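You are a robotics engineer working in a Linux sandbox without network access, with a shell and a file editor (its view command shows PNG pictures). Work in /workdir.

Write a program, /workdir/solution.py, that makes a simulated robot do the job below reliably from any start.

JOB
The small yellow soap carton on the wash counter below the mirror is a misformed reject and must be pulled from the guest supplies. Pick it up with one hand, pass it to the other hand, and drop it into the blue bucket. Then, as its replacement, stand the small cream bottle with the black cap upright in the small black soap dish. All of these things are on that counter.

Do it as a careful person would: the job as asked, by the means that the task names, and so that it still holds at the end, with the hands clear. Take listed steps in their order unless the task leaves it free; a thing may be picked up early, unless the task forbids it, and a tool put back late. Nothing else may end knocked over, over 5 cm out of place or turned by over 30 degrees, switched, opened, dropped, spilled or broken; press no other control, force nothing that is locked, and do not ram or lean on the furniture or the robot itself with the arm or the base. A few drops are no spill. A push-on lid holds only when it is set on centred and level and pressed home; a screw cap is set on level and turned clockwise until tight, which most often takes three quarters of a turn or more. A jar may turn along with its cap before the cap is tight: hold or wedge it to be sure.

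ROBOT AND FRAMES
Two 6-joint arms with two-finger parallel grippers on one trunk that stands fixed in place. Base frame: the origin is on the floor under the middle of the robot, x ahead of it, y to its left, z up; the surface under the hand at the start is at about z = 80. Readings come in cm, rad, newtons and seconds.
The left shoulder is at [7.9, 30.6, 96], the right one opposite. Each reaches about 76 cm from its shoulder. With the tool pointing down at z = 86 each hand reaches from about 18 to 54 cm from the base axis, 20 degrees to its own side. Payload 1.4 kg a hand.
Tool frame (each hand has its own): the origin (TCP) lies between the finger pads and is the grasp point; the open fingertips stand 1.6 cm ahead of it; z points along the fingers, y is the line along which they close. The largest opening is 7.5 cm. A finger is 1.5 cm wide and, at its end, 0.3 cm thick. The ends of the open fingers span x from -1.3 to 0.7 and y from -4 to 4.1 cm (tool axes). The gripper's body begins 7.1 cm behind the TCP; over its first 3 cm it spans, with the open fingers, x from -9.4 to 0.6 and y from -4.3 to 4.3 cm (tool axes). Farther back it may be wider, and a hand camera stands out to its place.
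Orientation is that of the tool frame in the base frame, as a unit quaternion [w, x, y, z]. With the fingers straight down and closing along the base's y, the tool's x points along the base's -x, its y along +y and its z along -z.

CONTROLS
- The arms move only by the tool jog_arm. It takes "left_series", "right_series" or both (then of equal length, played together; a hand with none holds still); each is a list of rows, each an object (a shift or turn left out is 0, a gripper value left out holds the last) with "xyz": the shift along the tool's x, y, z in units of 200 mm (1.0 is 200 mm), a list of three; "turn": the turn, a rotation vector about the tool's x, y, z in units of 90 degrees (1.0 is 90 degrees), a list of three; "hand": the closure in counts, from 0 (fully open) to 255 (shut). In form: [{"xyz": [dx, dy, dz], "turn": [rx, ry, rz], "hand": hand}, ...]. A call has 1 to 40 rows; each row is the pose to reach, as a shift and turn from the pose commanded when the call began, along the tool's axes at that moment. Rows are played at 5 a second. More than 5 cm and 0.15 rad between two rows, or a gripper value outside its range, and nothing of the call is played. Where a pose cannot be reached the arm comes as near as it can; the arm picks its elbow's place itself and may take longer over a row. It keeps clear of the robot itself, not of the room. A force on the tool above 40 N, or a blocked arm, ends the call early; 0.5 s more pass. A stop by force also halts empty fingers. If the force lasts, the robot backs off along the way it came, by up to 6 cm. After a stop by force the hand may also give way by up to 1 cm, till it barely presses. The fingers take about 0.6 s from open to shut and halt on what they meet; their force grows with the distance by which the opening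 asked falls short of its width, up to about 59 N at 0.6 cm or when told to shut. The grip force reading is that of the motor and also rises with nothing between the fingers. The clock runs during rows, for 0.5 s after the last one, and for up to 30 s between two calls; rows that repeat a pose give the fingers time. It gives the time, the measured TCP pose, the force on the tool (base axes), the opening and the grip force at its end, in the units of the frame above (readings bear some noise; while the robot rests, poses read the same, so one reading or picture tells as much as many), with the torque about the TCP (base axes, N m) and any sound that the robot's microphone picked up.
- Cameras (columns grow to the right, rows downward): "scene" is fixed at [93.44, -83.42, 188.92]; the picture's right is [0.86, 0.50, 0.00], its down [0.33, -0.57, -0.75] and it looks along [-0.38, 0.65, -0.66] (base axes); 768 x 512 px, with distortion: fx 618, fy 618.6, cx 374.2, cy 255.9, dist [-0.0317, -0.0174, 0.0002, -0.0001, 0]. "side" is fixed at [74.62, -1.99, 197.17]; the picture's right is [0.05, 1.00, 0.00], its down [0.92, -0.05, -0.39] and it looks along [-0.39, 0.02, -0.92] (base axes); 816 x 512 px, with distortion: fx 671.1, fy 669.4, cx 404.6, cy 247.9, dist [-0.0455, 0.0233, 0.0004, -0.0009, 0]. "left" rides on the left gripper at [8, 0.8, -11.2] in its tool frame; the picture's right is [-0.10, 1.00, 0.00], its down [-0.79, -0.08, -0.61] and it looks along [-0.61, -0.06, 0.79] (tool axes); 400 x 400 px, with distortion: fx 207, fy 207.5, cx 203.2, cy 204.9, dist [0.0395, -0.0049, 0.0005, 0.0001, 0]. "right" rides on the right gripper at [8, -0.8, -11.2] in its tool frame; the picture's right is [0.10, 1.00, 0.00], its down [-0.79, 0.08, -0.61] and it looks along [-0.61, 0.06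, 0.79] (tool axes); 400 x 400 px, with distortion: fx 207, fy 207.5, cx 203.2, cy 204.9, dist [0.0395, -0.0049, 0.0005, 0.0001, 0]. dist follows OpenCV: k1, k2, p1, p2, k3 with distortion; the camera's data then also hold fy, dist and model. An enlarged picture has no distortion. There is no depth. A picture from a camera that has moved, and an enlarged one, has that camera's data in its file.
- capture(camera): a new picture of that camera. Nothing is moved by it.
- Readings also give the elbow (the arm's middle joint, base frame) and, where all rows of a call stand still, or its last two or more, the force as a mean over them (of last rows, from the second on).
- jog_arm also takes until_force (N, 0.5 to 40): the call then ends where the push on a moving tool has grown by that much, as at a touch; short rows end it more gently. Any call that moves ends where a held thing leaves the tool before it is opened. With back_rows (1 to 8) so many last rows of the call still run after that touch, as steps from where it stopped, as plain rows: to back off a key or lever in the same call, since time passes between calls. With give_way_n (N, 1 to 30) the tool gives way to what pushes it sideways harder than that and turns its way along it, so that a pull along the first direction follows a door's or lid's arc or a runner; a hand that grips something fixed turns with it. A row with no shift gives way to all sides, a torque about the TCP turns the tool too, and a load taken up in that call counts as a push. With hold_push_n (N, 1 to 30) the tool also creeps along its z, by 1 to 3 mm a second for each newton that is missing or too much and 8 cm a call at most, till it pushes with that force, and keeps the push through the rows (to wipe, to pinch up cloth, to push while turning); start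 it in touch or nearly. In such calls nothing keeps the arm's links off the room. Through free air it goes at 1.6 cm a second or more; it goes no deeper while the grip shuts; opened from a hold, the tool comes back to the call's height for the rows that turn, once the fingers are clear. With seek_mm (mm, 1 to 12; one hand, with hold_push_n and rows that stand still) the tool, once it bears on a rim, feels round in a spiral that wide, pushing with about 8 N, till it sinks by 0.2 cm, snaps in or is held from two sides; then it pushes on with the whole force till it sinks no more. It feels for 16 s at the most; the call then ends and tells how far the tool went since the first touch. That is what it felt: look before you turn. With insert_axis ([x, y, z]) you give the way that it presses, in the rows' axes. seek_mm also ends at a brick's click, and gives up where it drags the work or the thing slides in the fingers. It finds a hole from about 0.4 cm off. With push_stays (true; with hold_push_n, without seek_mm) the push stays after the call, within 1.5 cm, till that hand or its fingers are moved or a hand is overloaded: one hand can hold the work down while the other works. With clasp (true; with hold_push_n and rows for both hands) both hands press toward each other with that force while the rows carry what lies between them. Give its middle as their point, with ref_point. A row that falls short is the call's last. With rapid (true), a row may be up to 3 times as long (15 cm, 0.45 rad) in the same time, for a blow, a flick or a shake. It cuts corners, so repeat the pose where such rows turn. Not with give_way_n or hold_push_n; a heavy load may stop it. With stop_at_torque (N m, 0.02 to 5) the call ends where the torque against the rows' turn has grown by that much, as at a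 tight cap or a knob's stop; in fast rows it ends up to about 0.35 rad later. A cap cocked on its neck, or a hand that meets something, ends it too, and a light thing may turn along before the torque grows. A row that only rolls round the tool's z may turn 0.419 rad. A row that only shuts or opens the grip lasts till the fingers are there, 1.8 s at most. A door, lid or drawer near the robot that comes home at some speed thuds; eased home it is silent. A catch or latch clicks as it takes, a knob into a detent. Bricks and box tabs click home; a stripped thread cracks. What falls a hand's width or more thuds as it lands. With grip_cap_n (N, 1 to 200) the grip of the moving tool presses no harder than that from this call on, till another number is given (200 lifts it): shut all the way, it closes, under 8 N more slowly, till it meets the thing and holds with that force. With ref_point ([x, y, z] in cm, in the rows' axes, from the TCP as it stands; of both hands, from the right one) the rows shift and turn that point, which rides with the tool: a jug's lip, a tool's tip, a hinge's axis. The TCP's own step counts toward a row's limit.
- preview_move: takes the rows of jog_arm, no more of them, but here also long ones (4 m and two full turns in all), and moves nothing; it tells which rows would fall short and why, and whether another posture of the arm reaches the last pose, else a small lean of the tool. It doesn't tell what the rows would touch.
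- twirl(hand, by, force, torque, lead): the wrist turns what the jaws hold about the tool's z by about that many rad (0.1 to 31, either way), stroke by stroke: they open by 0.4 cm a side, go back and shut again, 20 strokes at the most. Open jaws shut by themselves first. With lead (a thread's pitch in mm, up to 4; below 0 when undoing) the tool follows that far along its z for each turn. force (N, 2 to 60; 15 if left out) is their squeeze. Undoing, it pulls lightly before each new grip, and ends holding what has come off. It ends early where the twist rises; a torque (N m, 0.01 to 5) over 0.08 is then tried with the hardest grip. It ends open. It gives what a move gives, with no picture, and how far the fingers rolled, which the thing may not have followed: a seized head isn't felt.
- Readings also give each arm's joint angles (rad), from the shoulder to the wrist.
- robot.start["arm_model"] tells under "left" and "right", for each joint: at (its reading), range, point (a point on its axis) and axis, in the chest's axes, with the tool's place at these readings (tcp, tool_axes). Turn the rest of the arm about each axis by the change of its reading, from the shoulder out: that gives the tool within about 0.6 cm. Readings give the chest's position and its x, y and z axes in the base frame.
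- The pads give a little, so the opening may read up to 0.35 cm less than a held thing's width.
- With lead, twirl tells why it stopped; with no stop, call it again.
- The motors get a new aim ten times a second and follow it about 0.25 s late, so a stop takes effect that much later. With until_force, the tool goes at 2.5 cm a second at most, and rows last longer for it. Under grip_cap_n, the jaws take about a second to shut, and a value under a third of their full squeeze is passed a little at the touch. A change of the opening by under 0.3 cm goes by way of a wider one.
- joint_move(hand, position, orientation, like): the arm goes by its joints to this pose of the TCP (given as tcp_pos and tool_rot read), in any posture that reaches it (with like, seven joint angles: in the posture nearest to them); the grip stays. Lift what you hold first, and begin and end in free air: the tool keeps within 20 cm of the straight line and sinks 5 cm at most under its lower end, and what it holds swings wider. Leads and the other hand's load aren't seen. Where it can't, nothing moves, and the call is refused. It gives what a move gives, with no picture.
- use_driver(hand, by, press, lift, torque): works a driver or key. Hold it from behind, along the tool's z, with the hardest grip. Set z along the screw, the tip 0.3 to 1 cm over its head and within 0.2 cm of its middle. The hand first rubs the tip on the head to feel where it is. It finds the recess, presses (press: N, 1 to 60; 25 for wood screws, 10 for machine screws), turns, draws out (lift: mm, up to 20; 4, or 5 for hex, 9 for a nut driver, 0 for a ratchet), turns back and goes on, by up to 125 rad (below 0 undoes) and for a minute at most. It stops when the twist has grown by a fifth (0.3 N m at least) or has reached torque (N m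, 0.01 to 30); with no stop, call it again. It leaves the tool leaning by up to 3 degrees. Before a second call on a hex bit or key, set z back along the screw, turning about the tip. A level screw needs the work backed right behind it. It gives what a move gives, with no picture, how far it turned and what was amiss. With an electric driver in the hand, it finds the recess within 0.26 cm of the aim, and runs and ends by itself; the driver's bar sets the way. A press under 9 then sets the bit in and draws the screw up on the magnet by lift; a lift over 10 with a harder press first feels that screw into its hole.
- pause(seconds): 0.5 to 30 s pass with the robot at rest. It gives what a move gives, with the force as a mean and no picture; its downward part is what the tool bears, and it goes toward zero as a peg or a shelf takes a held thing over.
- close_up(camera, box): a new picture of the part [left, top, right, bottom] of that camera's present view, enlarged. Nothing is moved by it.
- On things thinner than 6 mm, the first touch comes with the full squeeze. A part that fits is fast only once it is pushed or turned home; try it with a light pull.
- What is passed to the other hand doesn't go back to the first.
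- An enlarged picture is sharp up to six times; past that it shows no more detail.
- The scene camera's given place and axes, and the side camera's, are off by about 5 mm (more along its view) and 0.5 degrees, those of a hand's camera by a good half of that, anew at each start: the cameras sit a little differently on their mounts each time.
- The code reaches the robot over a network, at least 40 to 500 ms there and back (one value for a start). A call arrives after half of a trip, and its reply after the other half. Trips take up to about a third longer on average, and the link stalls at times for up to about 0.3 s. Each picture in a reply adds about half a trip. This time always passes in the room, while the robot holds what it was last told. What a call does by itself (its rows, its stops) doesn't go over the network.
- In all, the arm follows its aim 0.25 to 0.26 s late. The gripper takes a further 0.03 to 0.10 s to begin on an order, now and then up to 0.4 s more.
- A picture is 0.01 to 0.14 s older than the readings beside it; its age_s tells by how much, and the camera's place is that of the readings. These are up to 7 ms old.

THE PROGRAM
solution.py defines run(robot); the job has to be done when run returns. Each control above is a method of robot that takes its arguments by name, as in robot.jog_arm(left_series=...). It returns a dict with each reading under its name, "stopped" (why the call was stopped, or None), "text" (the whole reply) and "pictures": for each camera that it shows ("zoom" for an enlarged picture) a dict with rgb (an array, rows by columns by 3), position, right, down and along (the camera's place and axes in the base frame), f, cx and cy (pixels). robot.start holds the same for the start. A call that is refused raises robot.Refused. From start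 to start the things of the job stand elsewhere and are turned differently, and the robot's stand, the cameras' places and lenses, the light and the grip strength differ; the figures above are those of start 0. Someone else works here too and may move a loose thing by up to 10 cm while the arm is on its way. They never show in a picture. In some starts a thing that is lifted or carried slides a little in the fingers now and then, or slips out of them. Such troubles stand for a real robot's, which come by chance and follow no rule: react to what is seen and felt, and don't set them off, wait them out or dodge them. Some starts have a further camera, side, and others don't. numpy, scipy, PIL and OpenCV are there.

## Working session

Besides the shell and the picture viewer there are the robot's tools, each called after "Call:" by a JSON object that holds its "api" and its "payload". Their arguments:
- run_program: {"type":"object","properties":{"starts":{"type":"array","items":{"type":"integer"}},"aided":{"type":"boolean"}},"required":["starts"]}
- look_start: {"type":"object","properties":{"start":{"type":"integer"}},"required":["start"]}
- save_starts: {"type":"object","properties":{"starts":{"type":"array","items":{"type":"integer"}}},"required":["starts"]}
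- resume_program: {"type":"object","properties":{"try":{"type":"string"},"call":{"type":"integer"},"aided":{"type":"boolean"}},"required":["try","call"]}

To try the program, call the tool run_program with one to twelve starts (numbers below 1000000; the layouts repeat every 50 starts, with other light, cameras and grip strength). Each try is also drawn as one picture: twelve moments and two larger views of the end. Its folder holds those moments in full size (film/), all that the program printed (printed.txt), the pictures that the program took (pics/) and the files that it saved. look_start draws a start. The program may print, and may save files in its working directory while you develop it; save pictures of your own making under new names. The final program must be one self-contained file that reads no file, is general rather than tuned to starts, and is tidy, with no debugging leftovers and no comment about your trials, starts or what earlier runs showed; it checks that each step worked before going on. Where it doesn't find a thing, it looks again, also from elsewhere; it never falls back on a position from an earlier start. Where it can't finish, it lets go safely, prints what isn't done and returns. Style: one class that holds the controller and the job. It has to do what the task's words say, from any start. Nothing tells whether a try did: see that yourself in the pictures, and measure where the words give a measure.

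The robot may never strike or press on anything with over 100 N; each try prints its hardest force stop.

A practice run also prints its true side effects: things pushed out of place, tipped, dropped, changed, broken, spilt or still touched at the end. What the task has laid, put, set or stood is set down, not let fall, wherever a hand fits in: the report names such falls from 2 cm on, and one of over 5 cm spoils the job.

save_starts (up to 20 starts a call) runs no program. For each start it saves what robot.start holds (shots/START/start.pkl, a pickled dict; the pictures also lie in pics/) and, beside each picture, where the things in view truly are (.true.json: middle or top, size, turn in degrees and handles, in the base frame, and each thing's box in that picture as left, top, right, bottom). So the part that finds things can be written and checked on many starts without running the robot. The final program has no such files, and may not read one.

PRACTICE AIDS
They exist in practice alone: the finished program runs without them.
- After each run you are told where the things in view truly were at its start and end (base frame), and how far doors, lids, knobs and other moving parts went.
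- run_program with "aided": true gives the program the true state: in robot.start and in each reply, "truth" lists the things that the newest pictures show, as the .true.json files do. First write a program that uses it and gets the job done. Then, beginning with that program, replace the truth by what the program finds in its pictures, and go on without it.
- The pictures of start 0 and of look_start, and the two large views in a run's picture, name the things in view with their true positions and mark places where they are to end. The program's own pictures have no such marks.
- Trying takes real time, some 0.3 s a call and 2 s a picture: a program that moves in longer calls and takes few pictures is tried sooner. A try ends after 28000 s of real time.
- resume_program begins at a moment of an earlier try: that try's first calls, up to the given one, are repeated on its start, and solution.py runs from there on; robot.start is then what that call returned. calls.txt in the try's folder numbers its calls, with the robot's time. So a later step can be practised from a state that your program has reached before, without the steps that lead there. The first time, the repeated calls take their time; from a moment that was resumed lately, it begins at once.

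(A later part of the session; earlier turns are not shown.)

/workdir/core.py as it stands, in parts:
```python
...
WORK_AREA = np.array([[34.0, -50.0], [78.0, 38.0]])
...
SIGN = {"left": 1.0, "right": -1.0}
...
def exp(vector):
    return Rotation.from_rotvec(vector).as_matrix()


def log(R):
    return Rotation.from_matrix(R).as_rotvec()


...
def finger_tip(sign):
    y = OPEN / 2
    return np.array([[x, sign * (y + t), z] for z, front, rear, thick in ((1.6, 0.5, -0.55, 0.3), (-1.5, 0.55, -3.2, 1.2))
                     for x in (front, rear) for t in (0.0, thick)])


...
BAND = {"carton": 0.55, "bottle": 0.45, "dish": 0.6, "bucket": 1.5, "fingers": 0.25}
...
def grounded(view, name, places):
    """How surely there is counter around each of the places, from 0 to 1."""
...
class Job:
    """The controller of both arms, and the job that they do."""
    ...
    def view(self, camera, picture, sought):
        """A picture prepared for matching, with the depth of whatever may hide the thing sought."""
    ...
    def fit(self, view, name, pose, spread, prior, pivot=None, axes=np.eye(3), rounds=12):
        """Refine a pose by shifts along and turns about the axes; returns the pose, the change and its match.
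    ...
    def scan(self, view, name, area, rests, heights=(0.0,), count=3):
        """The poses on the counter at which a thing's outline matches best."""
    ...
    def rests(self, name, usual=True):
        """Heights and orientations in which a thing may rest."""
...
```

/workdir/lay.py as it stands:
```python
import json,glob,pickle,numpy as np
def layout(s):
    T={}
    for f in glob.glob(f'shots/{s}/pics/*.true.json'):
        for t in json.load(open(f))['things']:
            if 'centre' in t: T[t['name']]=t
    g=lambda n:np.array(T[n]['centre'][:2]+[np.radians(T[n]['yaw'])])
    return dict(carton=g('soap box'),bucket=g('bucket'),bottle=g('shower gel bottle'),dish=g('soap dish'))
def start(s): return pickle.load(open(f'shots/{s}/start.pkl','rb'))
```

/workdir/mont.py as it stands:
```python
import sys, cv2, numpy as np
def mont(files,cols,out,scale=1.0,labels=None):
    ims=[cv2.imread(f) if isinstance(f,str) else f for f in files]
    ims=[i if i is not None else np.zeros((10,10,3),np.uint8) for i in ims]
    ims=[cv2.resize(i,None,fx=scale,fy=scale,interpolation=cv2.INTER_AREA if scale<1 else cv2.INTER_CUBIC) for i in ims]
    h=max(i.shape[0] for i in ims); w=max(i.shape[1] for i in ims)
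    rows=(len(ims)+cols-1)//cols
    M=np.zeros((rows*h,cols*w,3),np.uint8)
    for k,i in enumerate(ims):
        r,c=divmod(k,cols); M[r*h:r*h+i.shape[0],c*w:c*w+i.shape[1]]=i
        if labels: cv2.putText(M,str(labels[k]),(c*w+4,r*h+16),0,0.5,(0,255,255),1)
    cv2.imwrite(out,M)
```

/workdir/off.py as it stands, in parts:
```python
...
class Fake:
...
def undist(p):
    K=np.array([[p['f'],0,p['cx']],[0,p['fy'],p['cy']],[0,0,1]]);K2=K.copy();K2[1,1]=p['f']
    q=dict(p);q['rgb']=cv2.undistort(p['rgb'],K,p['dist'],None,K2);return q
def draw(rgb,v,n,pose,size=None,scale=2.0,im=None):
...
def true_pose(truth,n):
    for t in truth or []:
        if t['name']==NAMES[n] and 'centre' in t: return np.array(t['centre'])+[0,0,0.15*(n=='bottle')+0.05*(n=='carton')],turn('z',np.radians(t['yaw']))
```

View /workdir/v/m1.png

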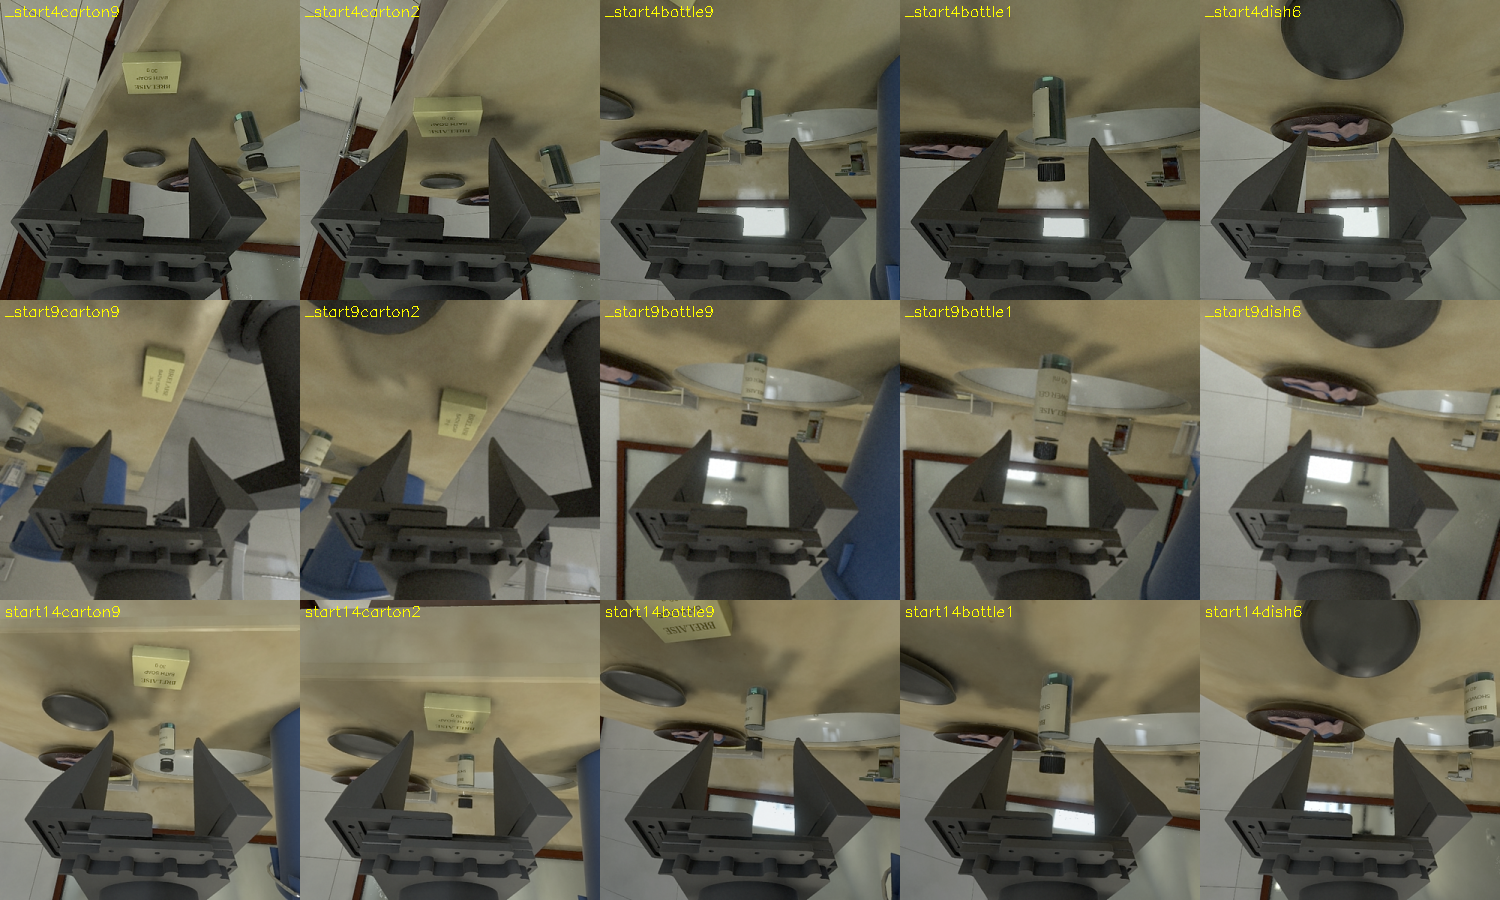

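```bash
cd /workdir && cat > t_hand.py <<'E'
from off import *
ims=[];lab=[]
for f,s in [('004',0),('004',3),('005',4),('005',8),('005',9),('005',10),('005',14),('005',17)]:
    L=pickle.load(open(f'runs/{f}_start{s}/log.pkl','rb'))
    j=Job(Fake(start(s)))
    es=[e for e in L if e['cam']=='right']
    res=[]
    for e in es:
        j.pose=e['pose']
        v=j.view('right',e['pic'],'fingers')
        pose,x,m=j.fit(v,'fingers',j.pose['right'],[.4,.4,.4,0,0,0],[1]*6,axes=j.pose['right'][1])
        res.append(np.r_[x[:3],m])
    res=np.array(res)
    print(s,'median',np.median(res,0),'sd',res.std(0))
    e=es[0]; j.pose=e['pose']; pic=dict(e['pic']); pic['rgb']=np.max([x['pic']['rgb'] for x in es],0)
    v=j.view('right',pic,'fingers')
    pose,x,m=j.fit(v,'fingers',j.pose['right'],[.4,.4,.4,0,0,0],[1]*6,axes=j.pose['right'][1])
    print('    max',x[:3],m)
    ims.append(draw(pic['rgb'],v,'fingers',pose)[280:640,160:640]);lab.append(s)
mont(ims,3,'v/m1.png',1,lab)
E
python t_hand.py
```

```text
0 median [-0.2  -0.18  0.02  0.64] sd [0.05 0.05 0.08 0.02]
    max [-0.23 -0.24 -0.02] 0.6221553335069734
3 median [-0.05 -0.04 -0.39  0.62] sd [0.09 0.08 0.12 0.01]
    max [ 0.15 -0.12 -0.46] 0.6087666282317664
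4 median [ 0.09 -0.14 -0.71  0.61] sd [0.05 0.04 0.08 0.02]
    max [-0.   -0.14 -0.71] 0.6147643843748126
8 median [ 0.54  0.04 -0.79  0.62] sd [0.06 0.01 0.09 0.02]
    max [ 0.52  0.04 -0.79] 0.6160615162358256
9 median [-0.24 -0.07 -0.16  0.63] sd [0.08 0.07 0.13 0.02]
    max [-0.18 -0.04 -0.15] 0.5999401192844732
10 median [-0.42  0.26 -0.09  0.6 ] sd [0.05 0.06 0.1  0.02]
    max [-0.4   0.24 -0.05] 0.6025126742726666
14 median [ 0.12  0.14 -0.6   0.6 ] sd [0.03 0.03 0.07 0.02]
    max [ 0.13  0.21 -0.66] 0.6065320229711095
17 median [-0.52  0.16 -0.05  0.61] sd [0.08 0.09 0.16 0.03]
    max [-0.47  0.19 -0.03] 0.6170613055789962
```

View /workdir/v/m1.png

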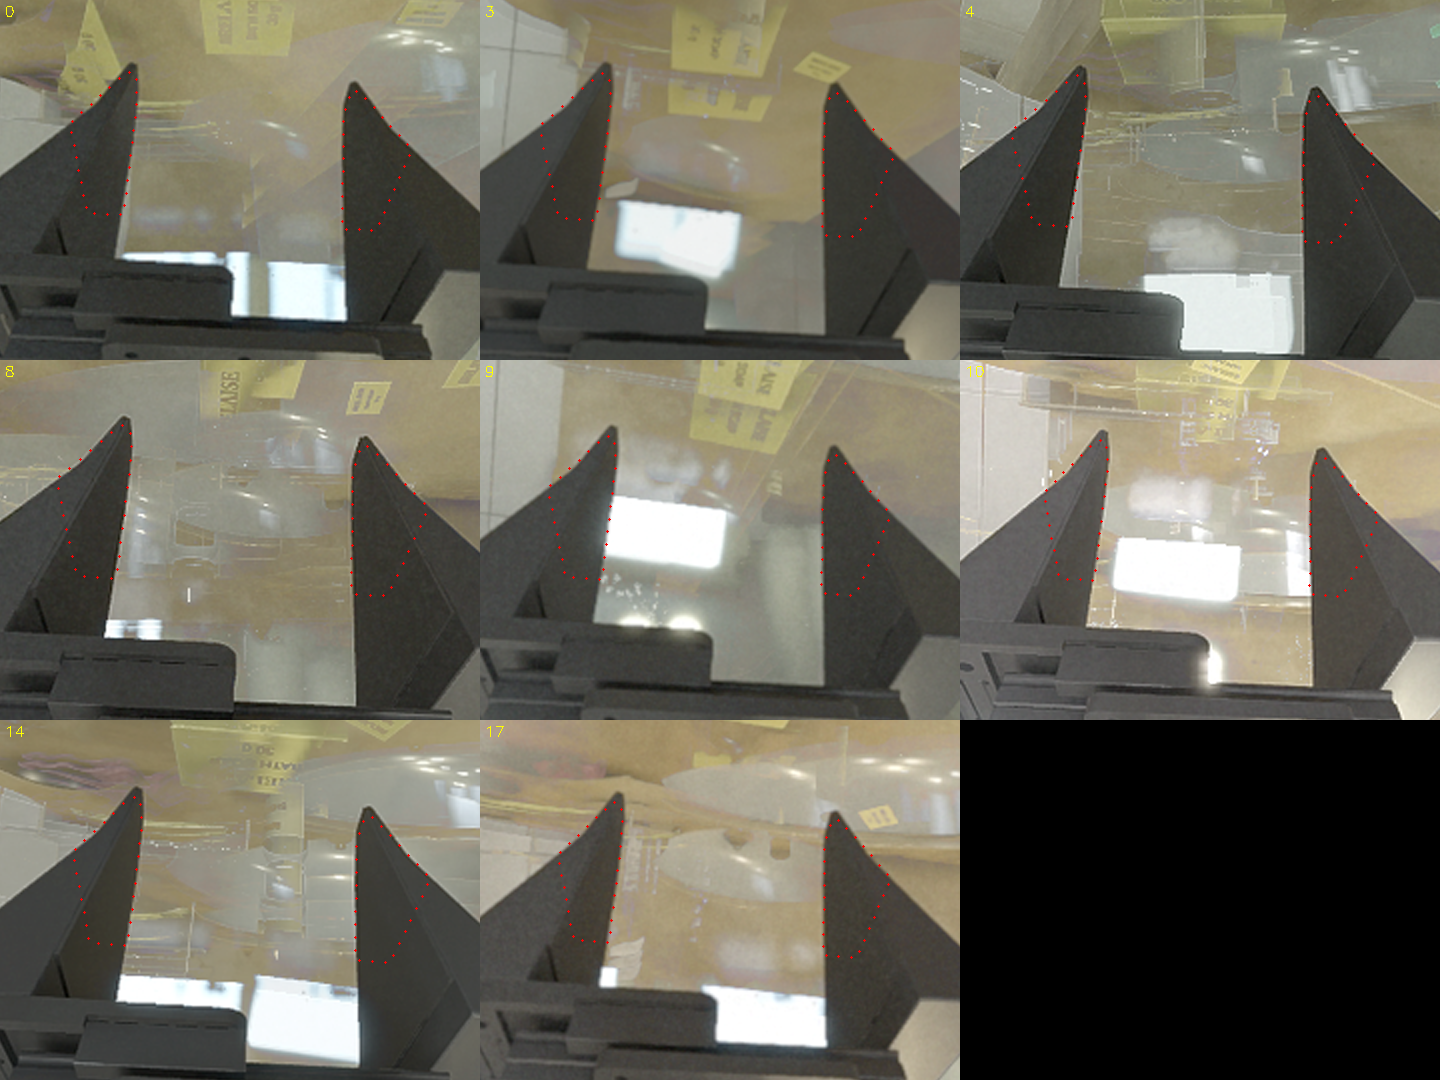

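```bash
cd /workdir && cat > t_hand.py <<'E'
from off import *
res={'left':[],'right':[]};ims=[]
for s in range(20):
    st=start(s);j=Job(Fake(st))
    for side in SIGN:
        pic=undist(st['pictures'][side])
        v=j.view(side,pic,'fingers')
        pose,x,m=j.fit(v,'fingers',j.pose[side],[.4,.4,.4,0,0,0],[1]*6,axes=j.pose[side][1])
        res[side].append(np.r_[x[:3],x[:3]@[-.61,0,.79],x[:3]@[.79,0,.61],m,j.gap[side],pic['f']])
        if s<6: ims.append(draw(pic['rgb'],v,'fingers',pose)[280:640,160:640])
for side in SIGN:
    r=np.array(res[side]);print(side);print(r);print(np.median(r,0),r.mean(0),r.std(0))
mont(ims,4,'v/m1.png',0.75)
E
python t_hand.py
```

```text
left
[[ -0.25  -0.49  -0.25  -0.04  -0.35   0.6    7.51 207.  ]
 [ -0.02   0.39  -0.46  -0.35  -0.3    0.59   7.5  207.  ]
 [  0.01   0.2   -0.83  -0.66  -0.5    0.63   7.5  207.  ]
 [ -0.4    0.03  -0.53  -0.17  -0.64   0.61   7.52 207.  ]
 [ -0.06   0.12  -0.41  -0.29  -0.29   0.6    7.49 207.  ]
 [  0.23   0.16  -1.06  -0.98  -0.46   0.6    7.49 207.  ]
 [  0.43   0.23  -0.87  -0.95  -0.19   0.6    7.5  207.  ]
 [  0.08   0.24  -0.56  -0.49  -0.28   0.58   7.5  207.  ]
 [ -0.3    0.03  -0.25  -0.02  -0.4    0.59   7.5  207.  ]
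 [ -0.33   0.06   0.06   0.25  -0.22   0.66   7.51 207.  ]
 [ -0.01  -0.26  -0.62  -0.48  -0.39   0.59   7.5  207.  ]
 [ -0.23  -0.14  -0.52  -0.27  -0.5    0.59   7.52 207.  ]
 [  0.03  -0.01  -0.53  -0.44  -0.3    0.59   7.49 207.  ]
 [  0.16   0.16  -0.3   -0.34  -0.05   0.6    7.5  207.  ]
 [  0.39   0.31  -0.99  -1.02  -0.3    0.59   7.49 207.  ]
 [ -0.16   0.    -0.64  -0.41  -0.51   0.6    7.5  207.  ]
 [ -0.02  -0.34  -0.49  -0.38  -0.32   0.61   7.49 207.  ]
 [  0.06  -0.12  -0.62  -0.52  -0.33   0.6    7.5  207.  ]
 [  0.42  -0.26  -0.44  -0.61   0.06   0.65   7.51 207.  ]
 [ -0.28   0.06  -0.42  -0.16  -0.47   0.6    7.51 207.  ]]
[ -0.02   0.04  -0.52  -0.39  -0.32   0.6    7.5  207.  ] [ -0.01   0.02  -0.54  -0.42  -0.34   0.6    7.5  207.  ] [0.24 0.22 0.26 0.32 0.16 0.02 0.01 0.  ]
right
[[ -0.26  -0.2   -0.18   0.02  -0.32   0.55   7.51 207.  ]
 [ -0.25  -0.12  -0.26  -0.06  -0.36   0.53   7.5  207.  ]
 [ -0.47   0.04  -0.27   0.08  -0.53   0.63   7.5  207.  ]
 [  0.19  -0.15  -0.38  -0.42  -0.08   0.61   7.52 207.  ]
 [  0.04  -0.14  -0.79  -0.65  -0.45   0.63   7.49 207.  ]
 [  0.04  -0.05  -0.19  -0.18  -0.09   0.63   7.49 207.  ]
 [ -0.44  -0.17  -0.17   0.13  -0.45   0.62   7.5  207.  ]
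 [ -0.08   0.06  -0.46  -0.32  -0.34   0.5    7.5  207.  ]
 [  0.6    0.03  -1.01  -1.16  -0.14   0.48   7.5  207.  ]
 [ -0.13  -0.07  -0.17  -0.06  -0.2    0.6    7.51 207.  ]
 [ -0.36   0.22  -0.04   0.19  -0.31   0.61   7.5  207.  ]
 [  0.06  -0.32  -0.21  -0.2   -0.08   0.61   7.52 207.  ]
 [ -0.35  -0.05  -0.21   0.05  -0.41   0.52   7.49 207.  ]
 [  0.03  -0.19  -0.67  -0.55  -0.39   0.56   7.5  207.  ]
 [  0.18   0.14  -0.58  -0.56  -0.21   0.62   7.49 207.  ]
 [  0.37   0.16  -1.02  -1.03  -0.33   0.62   7.5  207.  ]
 [ -0.12   0.45  -0.69  -0.47  -0.52   0.51   7.49 207.  ]
 [ -0.45   0.11   0.13   0.38  -0.28   0.55   7.5  207.  ]
 [  0.    -0.03  -0.99  -0.79  -0.6    0.65   7.51 207.  ]
 [  0.16  -0.02  -0.16  -0.22   0.03   0.48   7.51 207.  ]]
[ -0.04  -0.04  -0.26  -0.21  -0.32   0.6    7.5  207.  ] [ -0.06  -0.02  -0.42  -0.29  -0.3    0.58   7.5  207.  ] [0.28 0.17 0.33 0.4  0.17 0.05 0.01 0.  ]
```

View /workdir/v/m1.png

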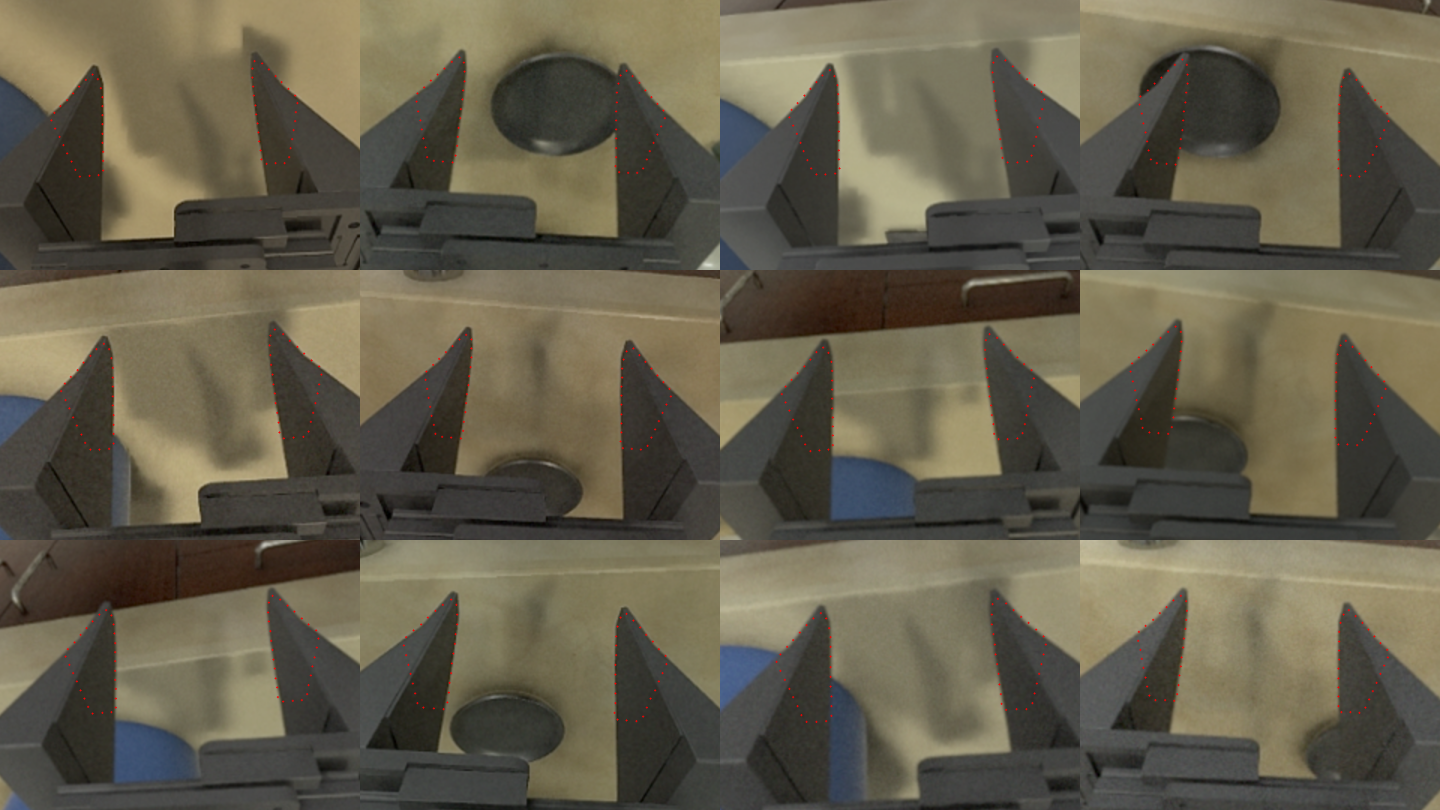

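```bash
cd /workdir && sed -i 's/((1.6, 0.5, -0.55, 0.3), (-1.5, 0.55, -3.2, 1.2))/((1.12, 0.47, -0.58, 0.3), (-1.98, 0.52, -3.23, 1.2))/' core.py && cat > t_hand.py <<'E'
from off import *
ims=[];lab=[]
name=sys.argv[1]
for f,s in [('004',0),('004',3),('005',4),('005',8),('005',9),('005',10),('005',14),('005',17)]:
    L=pickle.load(open(f'runs/{f}_start{s}/log.pkl','rb'))
    j=Job(Fake(start(s)))
    es=[e for e in L if e['cam']=='right']
    e=es[0]; j.pose=e['pose']; pic=dict(e['pic']); pic['rgb']=np.max([x['pic']['rgb'] for x in es[:2]],0)
    v=j.view('right',pic,'fingers')
    pose,x,m=j.fit(v,'fingers',j.pose['right'],[.4,.4,.4,0,0,0],[1]*6,axes=j.pose['right'][1])
    j.mount['right']=-x[:3]
    for e in es:
        if not e['tag'].startswith(name): continue
        j.pose=e['pose'];T=true_pose(e['truth'],name)
        if T is None: print(s,e['tag'],'no truth');continue
        t=time.time()
        v=j.view('right',e['pic'],name)
        c=j.scan(v,name,np.array([T[0][:2]-12,T[0][:2]+12]),j.rests(name),heights=(-0.7,0,0.7))
        t1=time.time()-t
        c=[j.fit(v,name,p,[.5,.5,.5,.04,.04,.15],[5,5,.5,.06,.06,9],pivot=j.pose['right'][0]) for p in c]
        if not c: print(s,e['tag'],'none');continue
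        c.sort(key=lambda x:-x[2]);pose,x,m=c[0]
        swing=exp(x[3:]*[1,1,0]);tcp=j.pose['right'][0]
        p=tcp+swing.T@(pose[0]-tcp);R=swing.T@pose[1]
        dy=(np.degrees(np.arctan2(R[1,0],R[0,0])-np.arctan2(T[1][1,0],T[1][0,0]))+90)%180-90
        print(s,e['tag'],'err',p-T[0],'yaw %.1f'%(dy*(name=='carton')),'lean(tool)',np.degrees(log(swing.T)@j.pose['right'][1]),'m',np.array([k[2] for k in c]),'%.2f %.2f'%(t1,time.time()-t))
        ims.append(draw(e['pic']['rgb'],v,name,pose,140 if name!='dish' else 200));lab.append(f'{s} {e["tag"]}')
mont(ims,6 if name!='dish' else 4,'v/m1.png',0.85,lab)
E
python t_hand.py carton
```

```text
0 carton9 err [-0.06  0.46  0.3 ] yaw 3.6 lean(tool) [-1.52 -2.9   0.71] m [1.   1.   0.99] 0.04 0.29
0 carton5 err [ 0.09  0.42 -0.01] yaw 3.8 lean(tool) [-0.97 -1.41  0.47] m [0.97 0.97 0.97] 0.04 0.30
0 carton5b err [-2.56  2.19 -0.56] yaw -20.5 lean(tool) [-0.12 -1.29  0.04] m [0.42 0.27] 0.04 0.20
0 carton2 err [-2.03  4.48 -1.03] yaw -21.7 lean(tool) [ 0.76 -2.5  -0.35] m [0.43 0.29 0.27] 0.03 0.27
3 carton9 err [-0.01  0.52  0.48] yaw -1.2 lean(tool) [ 1.96 -0.87 -1.11] m [1.   1.   0.99] 0.04 0.28
3 carton5 err [-0.31  0.38  0.39] yaw -1.7 lean(tool) [ 0.22  0.19 -0.12] m [0.99 0.99 0.54] 0.05 0.30
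3 carton5b err [-0.28  0.29  0.24] yaw -1.6 lean(tool) [ 0.28  1.11 -0.13] m [0.99 0.99 0.42] 0.05 0.30
3 carton2 err [-0.29  0.36  0.18] yaw -1.7 lean(tool) [ 0.49  1.06 -0.26] m [1.   0.99 0.57] 0.04 0.29
4 carton9 err [-0.42  0.59  0.16] yaw 6.3 lean(tool) [-1.77  1.69  1.01] m [1.   1.   0.49] 0.04 0.29
4 carton5 err [-0.19  0.6   0.13] yaw 6.7 lean(tool) [-2.5   0.9   1.44] m [0.96 0.96 0.96] 0.04 0.29
4 carton2 err [-0.07  0.56  0.12] yaw 5.6 lean(tool) [-3.39 -0.51  1.93] m [0.92 0.9  0.65] 0.05 0.30
8 carton9 err [0.71 0.07 0.47] yaw 1.2 lean(tool) [ 0.62 -1.98 -0.35] m [0.99 0.99 0.99] 0.04 0.29
8 carton5 err [0.3  0.21 0.52] yaw 1.1 lean(tool) [-0.35 -2.12  0.21] m [0.99 0.99 0.98] 0.04 0.29
8 carton2 err [0.19 0.3  0.34] yaw 0.3 lean(tool) [-0.92 -0.9   0.55] m [0.99 0.99 0.99] 0.05 0.31
9 carton9 err [-0.34  0.23  0.27] yaw -3.3 lean(tool) [ 3.37 -2.15 -1.91] m [0.99 0.98 0.41] 0.03 0.29
9 carton5 err [-0.46  0.06  0.07] yaw -2.5 lean(tool) [ 2.36 -1.36 -1.32] m [0.98 0.98 0.98] 0.03 0.27
9 carton2 err [-0.25  0.03 -0.16] yaw -3.2 lean(tool) [ 4.14 -0.1  -2.35] m [0.99 0.98 0.64] 0.04 0.23
10 carton9 err [0.04 0.09 0.13] yaw 0.8 lean(tool) [ 0.15  0.97 -0.08] m [0.99 0.99 0.97] 0.03 0.24
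10 carton5 err [0.16 0.19 0.25] yaw 0.4 lean(tool) [-0.36 -0.36  0.21] m [0.99 0.98 0.74] 0.04 0.31
10 carton2 err [0.2  0.17 0.15] yaw 0.1 lean(tool) [-0.51 -0.94  0.29] m [0.97 0.97 0.95] 0.05 0.31
14 carton9 err [-0.01 -0.05 -0.11] yaw 2.0 lean(tool) [ 0.79 -1.88 -0.48] m [0.99 0.48 0.48] 0.05 0.34
14 carton5 err [ 0.15 -0.04 -0.19] yaw 2.2 lean(tool) [ 0.96 -2.28 -0.58] m [1.   1.   0.33] 0.05 0.34
14 carton2 err [ 0.11  0.02 -0.2 ] yaw 0.9 lean(tool) [ 0.44 -1.83 -0.28] m [0.99 0.98 0.35] 0.05 0.35
17 carton9 err [ 0.11  0.35 -0.02] yaw -2.5 lean(tool) [ 1.62 -0.43 -1.6 ] m [0.98 0.97 0.97] 0.05 0.45
17 carton5 err [ 0.39  0.34 -0.09] yaw -1.5 lean(tool) [ 3.55 -0.95 -3.57] m [0.99 0.98 0.98] 0.05 0.32
17 carton2 err [ 0.16  0.54 -0.1 ] yaw -1.6 lean(tool) [ 1.69 -0.88 -1.7 ] m [0.97 0.97 0.97] 0.05 0.45
```

View /workdir/v/m1.png

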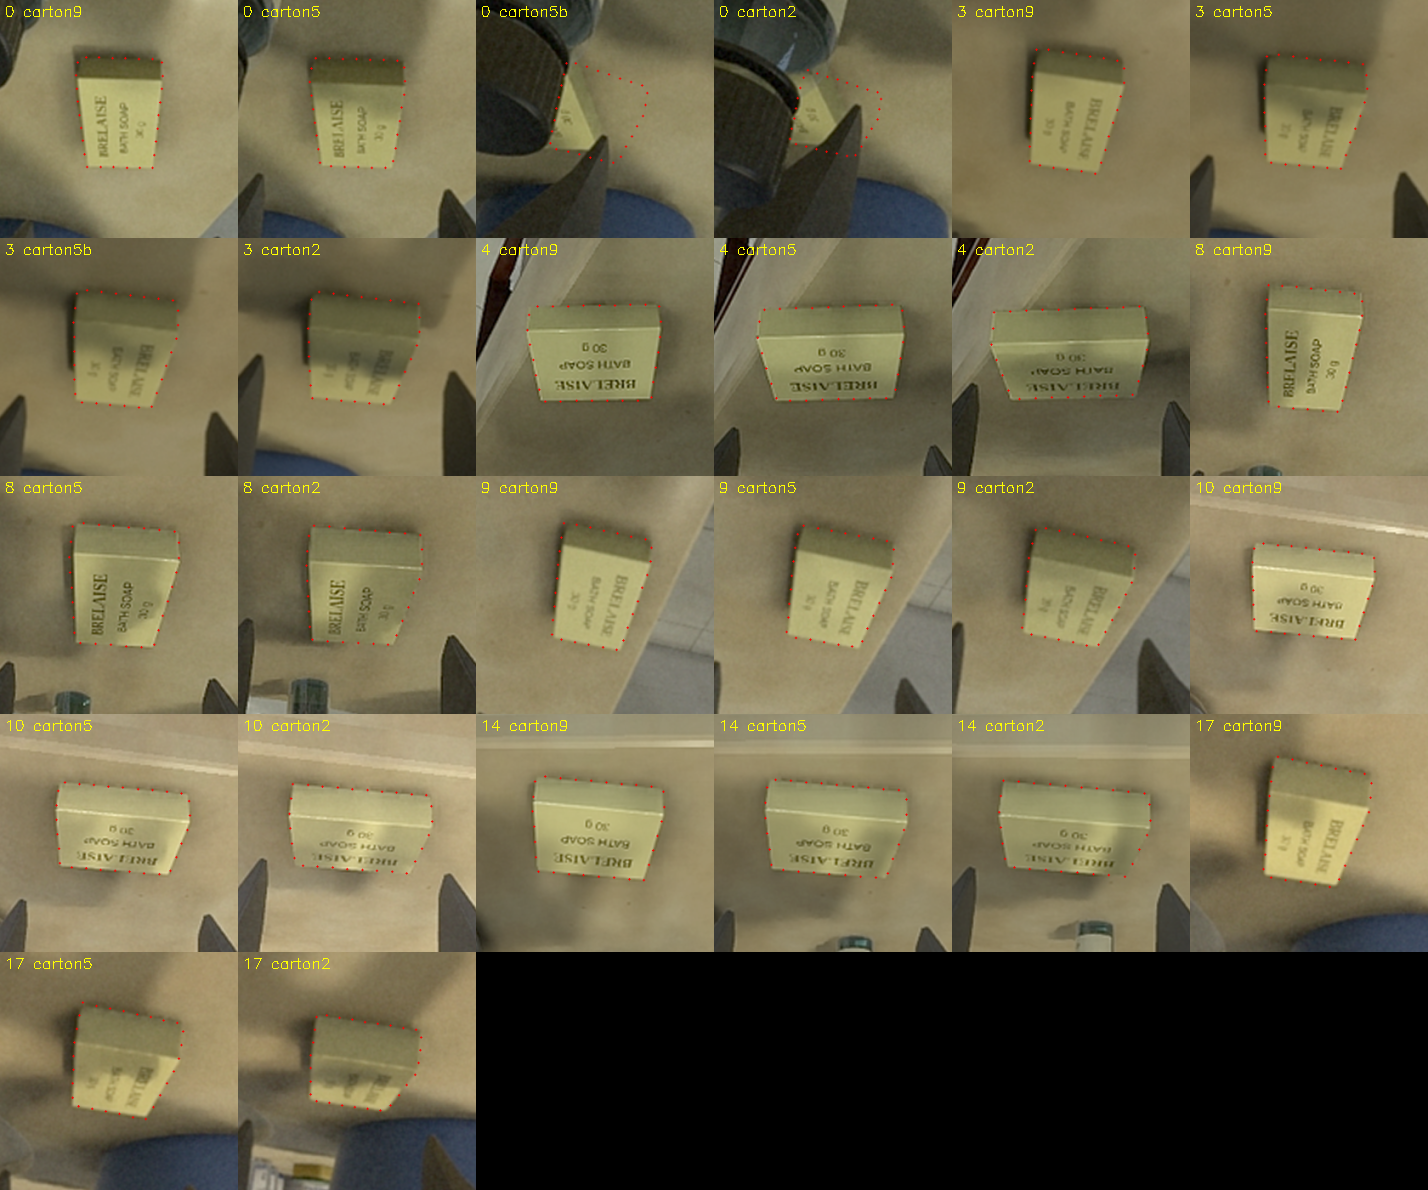

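```bash
cd /workdir && python t_hand.py dish; cp v/m1.png v/m2.png; python t_hand.py bottle
```

```text
0 dish6 err [ 0.08 -0.1  -0.37] yaw 0.0 lean(tool) [-2.68 -0.83  2.6 ] m [0.84] 0.11 0.25
0 dish3 err [-0.15 -0.05 -0.64] yaw 0.0 lean(tool) [-2.88  1.06  2.9 ] m [0.88 0.87 0.86] 0.07 0.52
3 dish6 err [-0.12 -0.08  0.35] yaw 0.0 lean(tool) [ 0.99  1.35 -1.38] m [0.81 0.81 0.13] 0.07 0.68
3 dish3 err [-0.03 -0.12  0.28] yaw 0.0 lean(tool) [ 1.06  0.91 -1.55] m [0.85 0.78 0.25] 0.13 0.73
4 dish6 err [-0.31 -0.09  0.2 ] yaw 0.0 lean(tool) [-3.91  1.51  3.84] m [0.85 0.18 0.12] 0.07 0.56
4 dish3 err [-0.18 -0.07  0.13] yaw 0.0 lean(tool) [-3.83  1.15  3.94] m [0.9  0.89 0.89] 0.08 0.62
8 dish6 err [ 0.12 -0.09  0.16] yaw 0.0 lean(tool) [-1.97 -0.52  1.92] m [0.78 0.78 0.76] 0.10 0.73
8 dish3 err [-0.13 -0.16  0.05] yaw 0.0 lean(tool) [-1.75  0.59  1.76] m [0.85 0.85 0.79] 0.11 0.73
9 dish6 err [ 0.6   0.04 -0.99] yaw -0.0 lean(tool) [ 1.38 -2.65 -2.29] m [0.72 0.19 0.12] 0.09 0.68
9 dish3 err [ 0.28 -0.1  -1.1 ] yaw -0.0 lean(tool) [ 1.59 -1.73 -2.8 ] m [0.8  0.79 0.17] 0.09 0.70
10 dish6 err [-0.25 -0.24  0.47] yaw -0.0 lean(tool) [-0.39  1.82  0.64] m [0.82 0.82 0.24] 0.13 0.73
10 dish3 err [-0.19 -0.25  0.42] yaw 0.0 lean(tool) [-0.35  1.52  0.63] m [0.85 0.74 0.2 ] 0.10 0.69
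14 dish6 err [-0.06 -0.25 -0.14] yaw -0.0 lean(tool) [ 0.27 -0.23 -0.26] m [0.83 0.16 0.15] 0.10 0.73
14 dish3 err [ 0.01 -0.29 -0.16] yaw -0.0 lean(tool) [ 0.32 -0.8  -0.33] m [0.88 0.19 0.19] 0.09 0.67
17 dish6 err [ 0.13 -0.05 -0.19] yaw 0.0 lean(tool) [ 0.41 -1.52 -0.39] m [0.77 0.77 0.18] 0.10 0.68
17 dish3 err [-0.32 -0.85 -0.02] yaw 0.0 lean(tool) [ 2.36 -1.34 -2.41] m [0.76 0.74 0.16] 0.09 0.61
0 bottle9 err [-0.11  0.42 -1.09] yaw 0.0 lean(tool) [-2.11  4.82  2.14] m [0.53 0.51 0.49] 0.12 0.98
0 bottle5 err [-0.45  0.36 -0.95] yaw -0.0 lean(tool) [-3.25  8.12  3.16] m [0.66 0.63 0.34] 0.13 1.02
3 bottle9 err [0.12 0.39 0.83] yaw -0.0 lean(tool) [ 1.03 -1.44 -1.44] m [0.52 0.49 0.44] 0.12 1.04
3 bottle5 err [-0.27  0.28  0.49] yaw -0.0 lean(tool) [ 1.49  1.35 -2.16] m [0.55 0.54 0.29] 0.13 1.21
4 bottle9 err [0.41 0.95 0.62] yaw -0.0 lean(tool) [-3.83 -0.99  3.87] m [0.7  0.7  0.66] 0.11 1.17
4 bottle5 err [-0.68  0.66 -0.43] yaw -0.0 lean(tool) [-3.35  9.85  3.37] m [0.75 0.69 0.69] 0.18 1.34
4 bottle1 err [0.13 0.28 0.44] yaw -0.0 lean(tool) [-3.42 -1.45  3.48] m [0.69 0.69 0.5 ] 0.09 0.94
8 bottle9 err [0.27 0.44 0.42] yaw 0.0 lean(tool) [-1.16  0.92  1.15] m [0.71 0.71 0.49] 0.16 1.18
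8 bottle5 err [0.15 0.2  0.5 ] yaw 0.0 lean(tool) [-1.09  0.99  1.13] m [0.72 0.72 0.61] 0.11 0.97
8 bottle1 err [0.08 0.24 0.57] yaw 0.0 lean(tool) [-0.95  0.18  0.98] m [0.7  0.69 0.64] 0.10 0.96
9 bottle9 err [ 0.89 -0.3  -0.5 ] yaw -0.0 lean(tool) [ 1.2  -3.56 -2.14] m [0.74 0.73 0.32] 0.04 0.92
9 bottle5 err [ 0.54 -0.55 -0.76] yaw -0.0 lean(tool) [ 1.31 -1.56 -2.36] m [0.77 0.29 0.28] 0.07 0.93
9 bottle1 err [ 0.52 -0.4  -0.67] yaw -0.0 lean(tool) [ 1.32 -1.44 -2.37] m [0.57 0.27 0.21] 0.10 0.99
10 bottle9 err [0.16 0.42 0.66] yaw -0.0 lean(tool) [-0.72 -0.42  1.25] m [0.52 0.52 0.52] 0.11 1.23
10 bottle5 err [-0.17  0.33  0.48] yaw -0.0 lean(tool) [-0.4   1.92  0.71] m [0.6  0.6  0.46] 0.13 1.30
10 bottle1 err [-0.15  0.33  0.63] yaw -0.0 lean(tool) [-0.39  1.61  0.68] m [0.62 0.61 0.57] 0.11 1.35
14 bottle9 err [-0.46  0.34 -1.33] yaw 0.0 lean(tool) [-0.15  3.97  0.14] m [0.62 0.54 0.54] 0.17 1.23
14 bottle5 err [-0.73  0.11 -1.11] yaw 0.0 lean(tool) [-0.38  7.63  0.33] m [0.72 0.65 0.49] 0.13 1.08
14 bottle1 err [-0.52 -0.15 -0.51] yaw 0.0 lean(tool) [-0.66  7.81  0.65] m [0.69 0.65 0.64] 0.10 0.99
17 bottle9 err [ 1.27 -1.04 -0.62] yaw -0.0 lean(tool) [-0.37  0.07  0.37] m [0.57 0.56 0.52] 0.14 1.12
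17 bottle5 err [ 0.29 -0.45  0.12] yaw -0.0 lean(tool) [-0.21 -0.28  0.21] m [0.66 0.56 0.55] 0.15 1.30
17 bottle1 err [ 0.26 -0.2   0.1 ] yaw -0.0 lean(tool) [-0.04 -1.16  0.02] m [0.67 0.56 0.47] 0.12 1.15
```

View /workdir/v/m1.png

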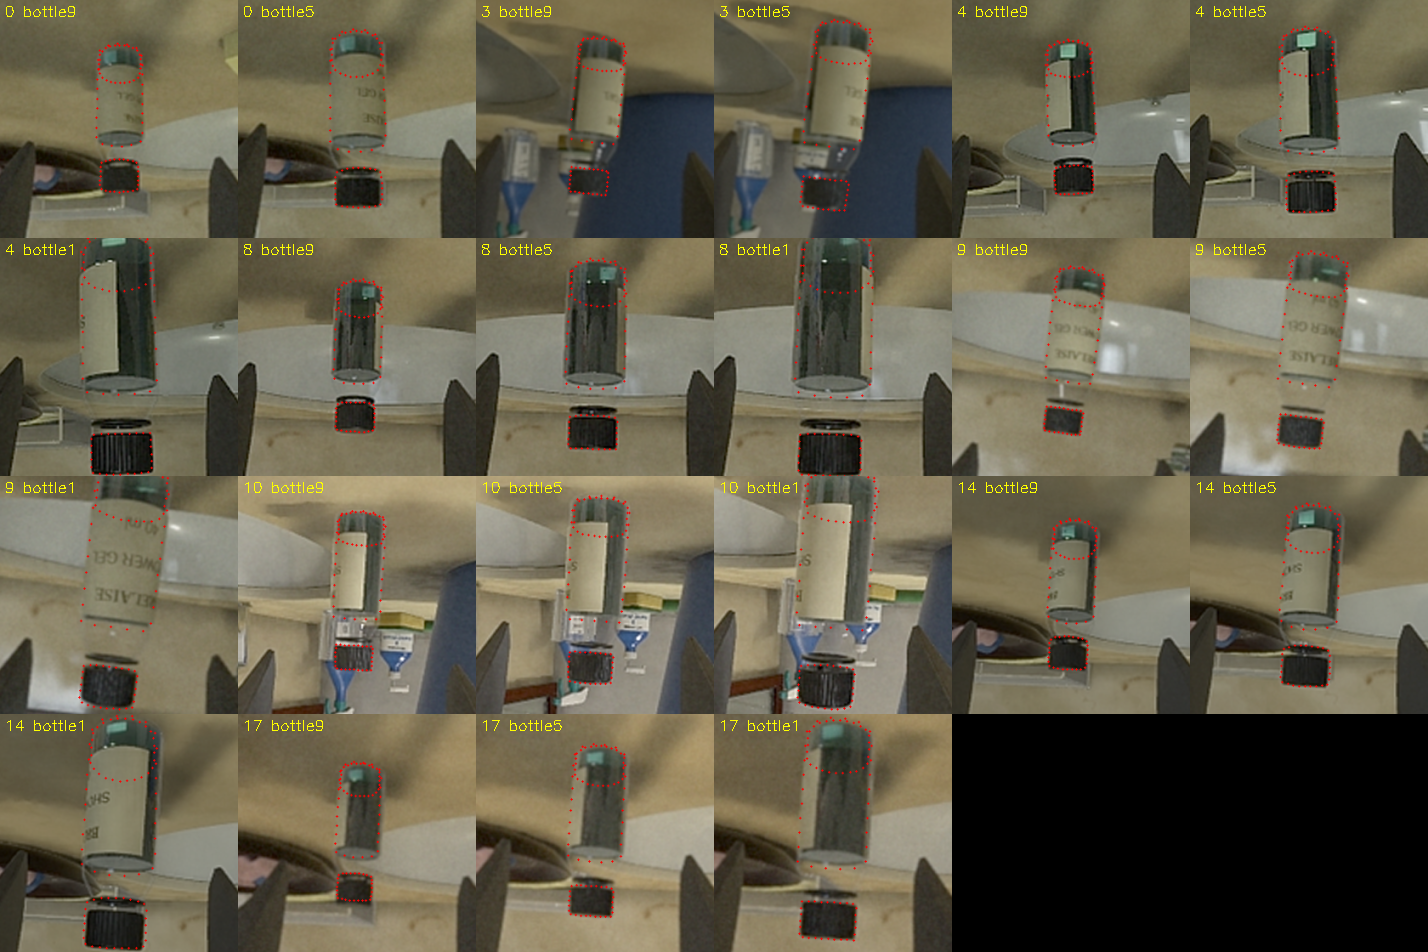

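```bash
cd /workdir && cat > t_fix2.py <<'E'
from off import *
ims=[];lab=[]
n='bottle'
for f,s in [('004',0),('004',3),('005',4),('005',8),('005',9),('005',10),('005',14),('005',17)]:
    L=pickle.load(open(f'runs/{f}_start{s}/log.pkl','rb'));Ly=layout(s)
    j=Job(Fake(start(s)));j.things['bucket']=(np.r_[Ly['bucket'][:2],93.3],np.eye(3))
    for e in L:
        if e['tag']!='park' or e['cam']=='right': continue
        j.pose=e['pose'];v=j.view(e['cam'],e['pic'],n);b=BAND[n]
        c=[j.fit(v,n,p,[b,b,0,0,0,0],[9]*6,rounds=5) for p in j.scan(v,n,WORK_AREA,j.rests(n))]
        c=sorted([(x[2]*grounded(v,n,x[0][0][None])[0],x[0]) for x in c],key=lambda x:-x[0])
        for sc,p in c:
            d=np.hypot(*(p[0][:2]-Ly[n][:2]))
            ims.append(draw(e['pic']['rgb'],v,n,p,60,2.5));lab.append(f'{s}{e["cam"][:2]} {sc:.2f} d{d:.0f}')
mont(ims,9,'v/m1.png',1,lab)
E
python t_fix2.py
```

```text
(no output)
```

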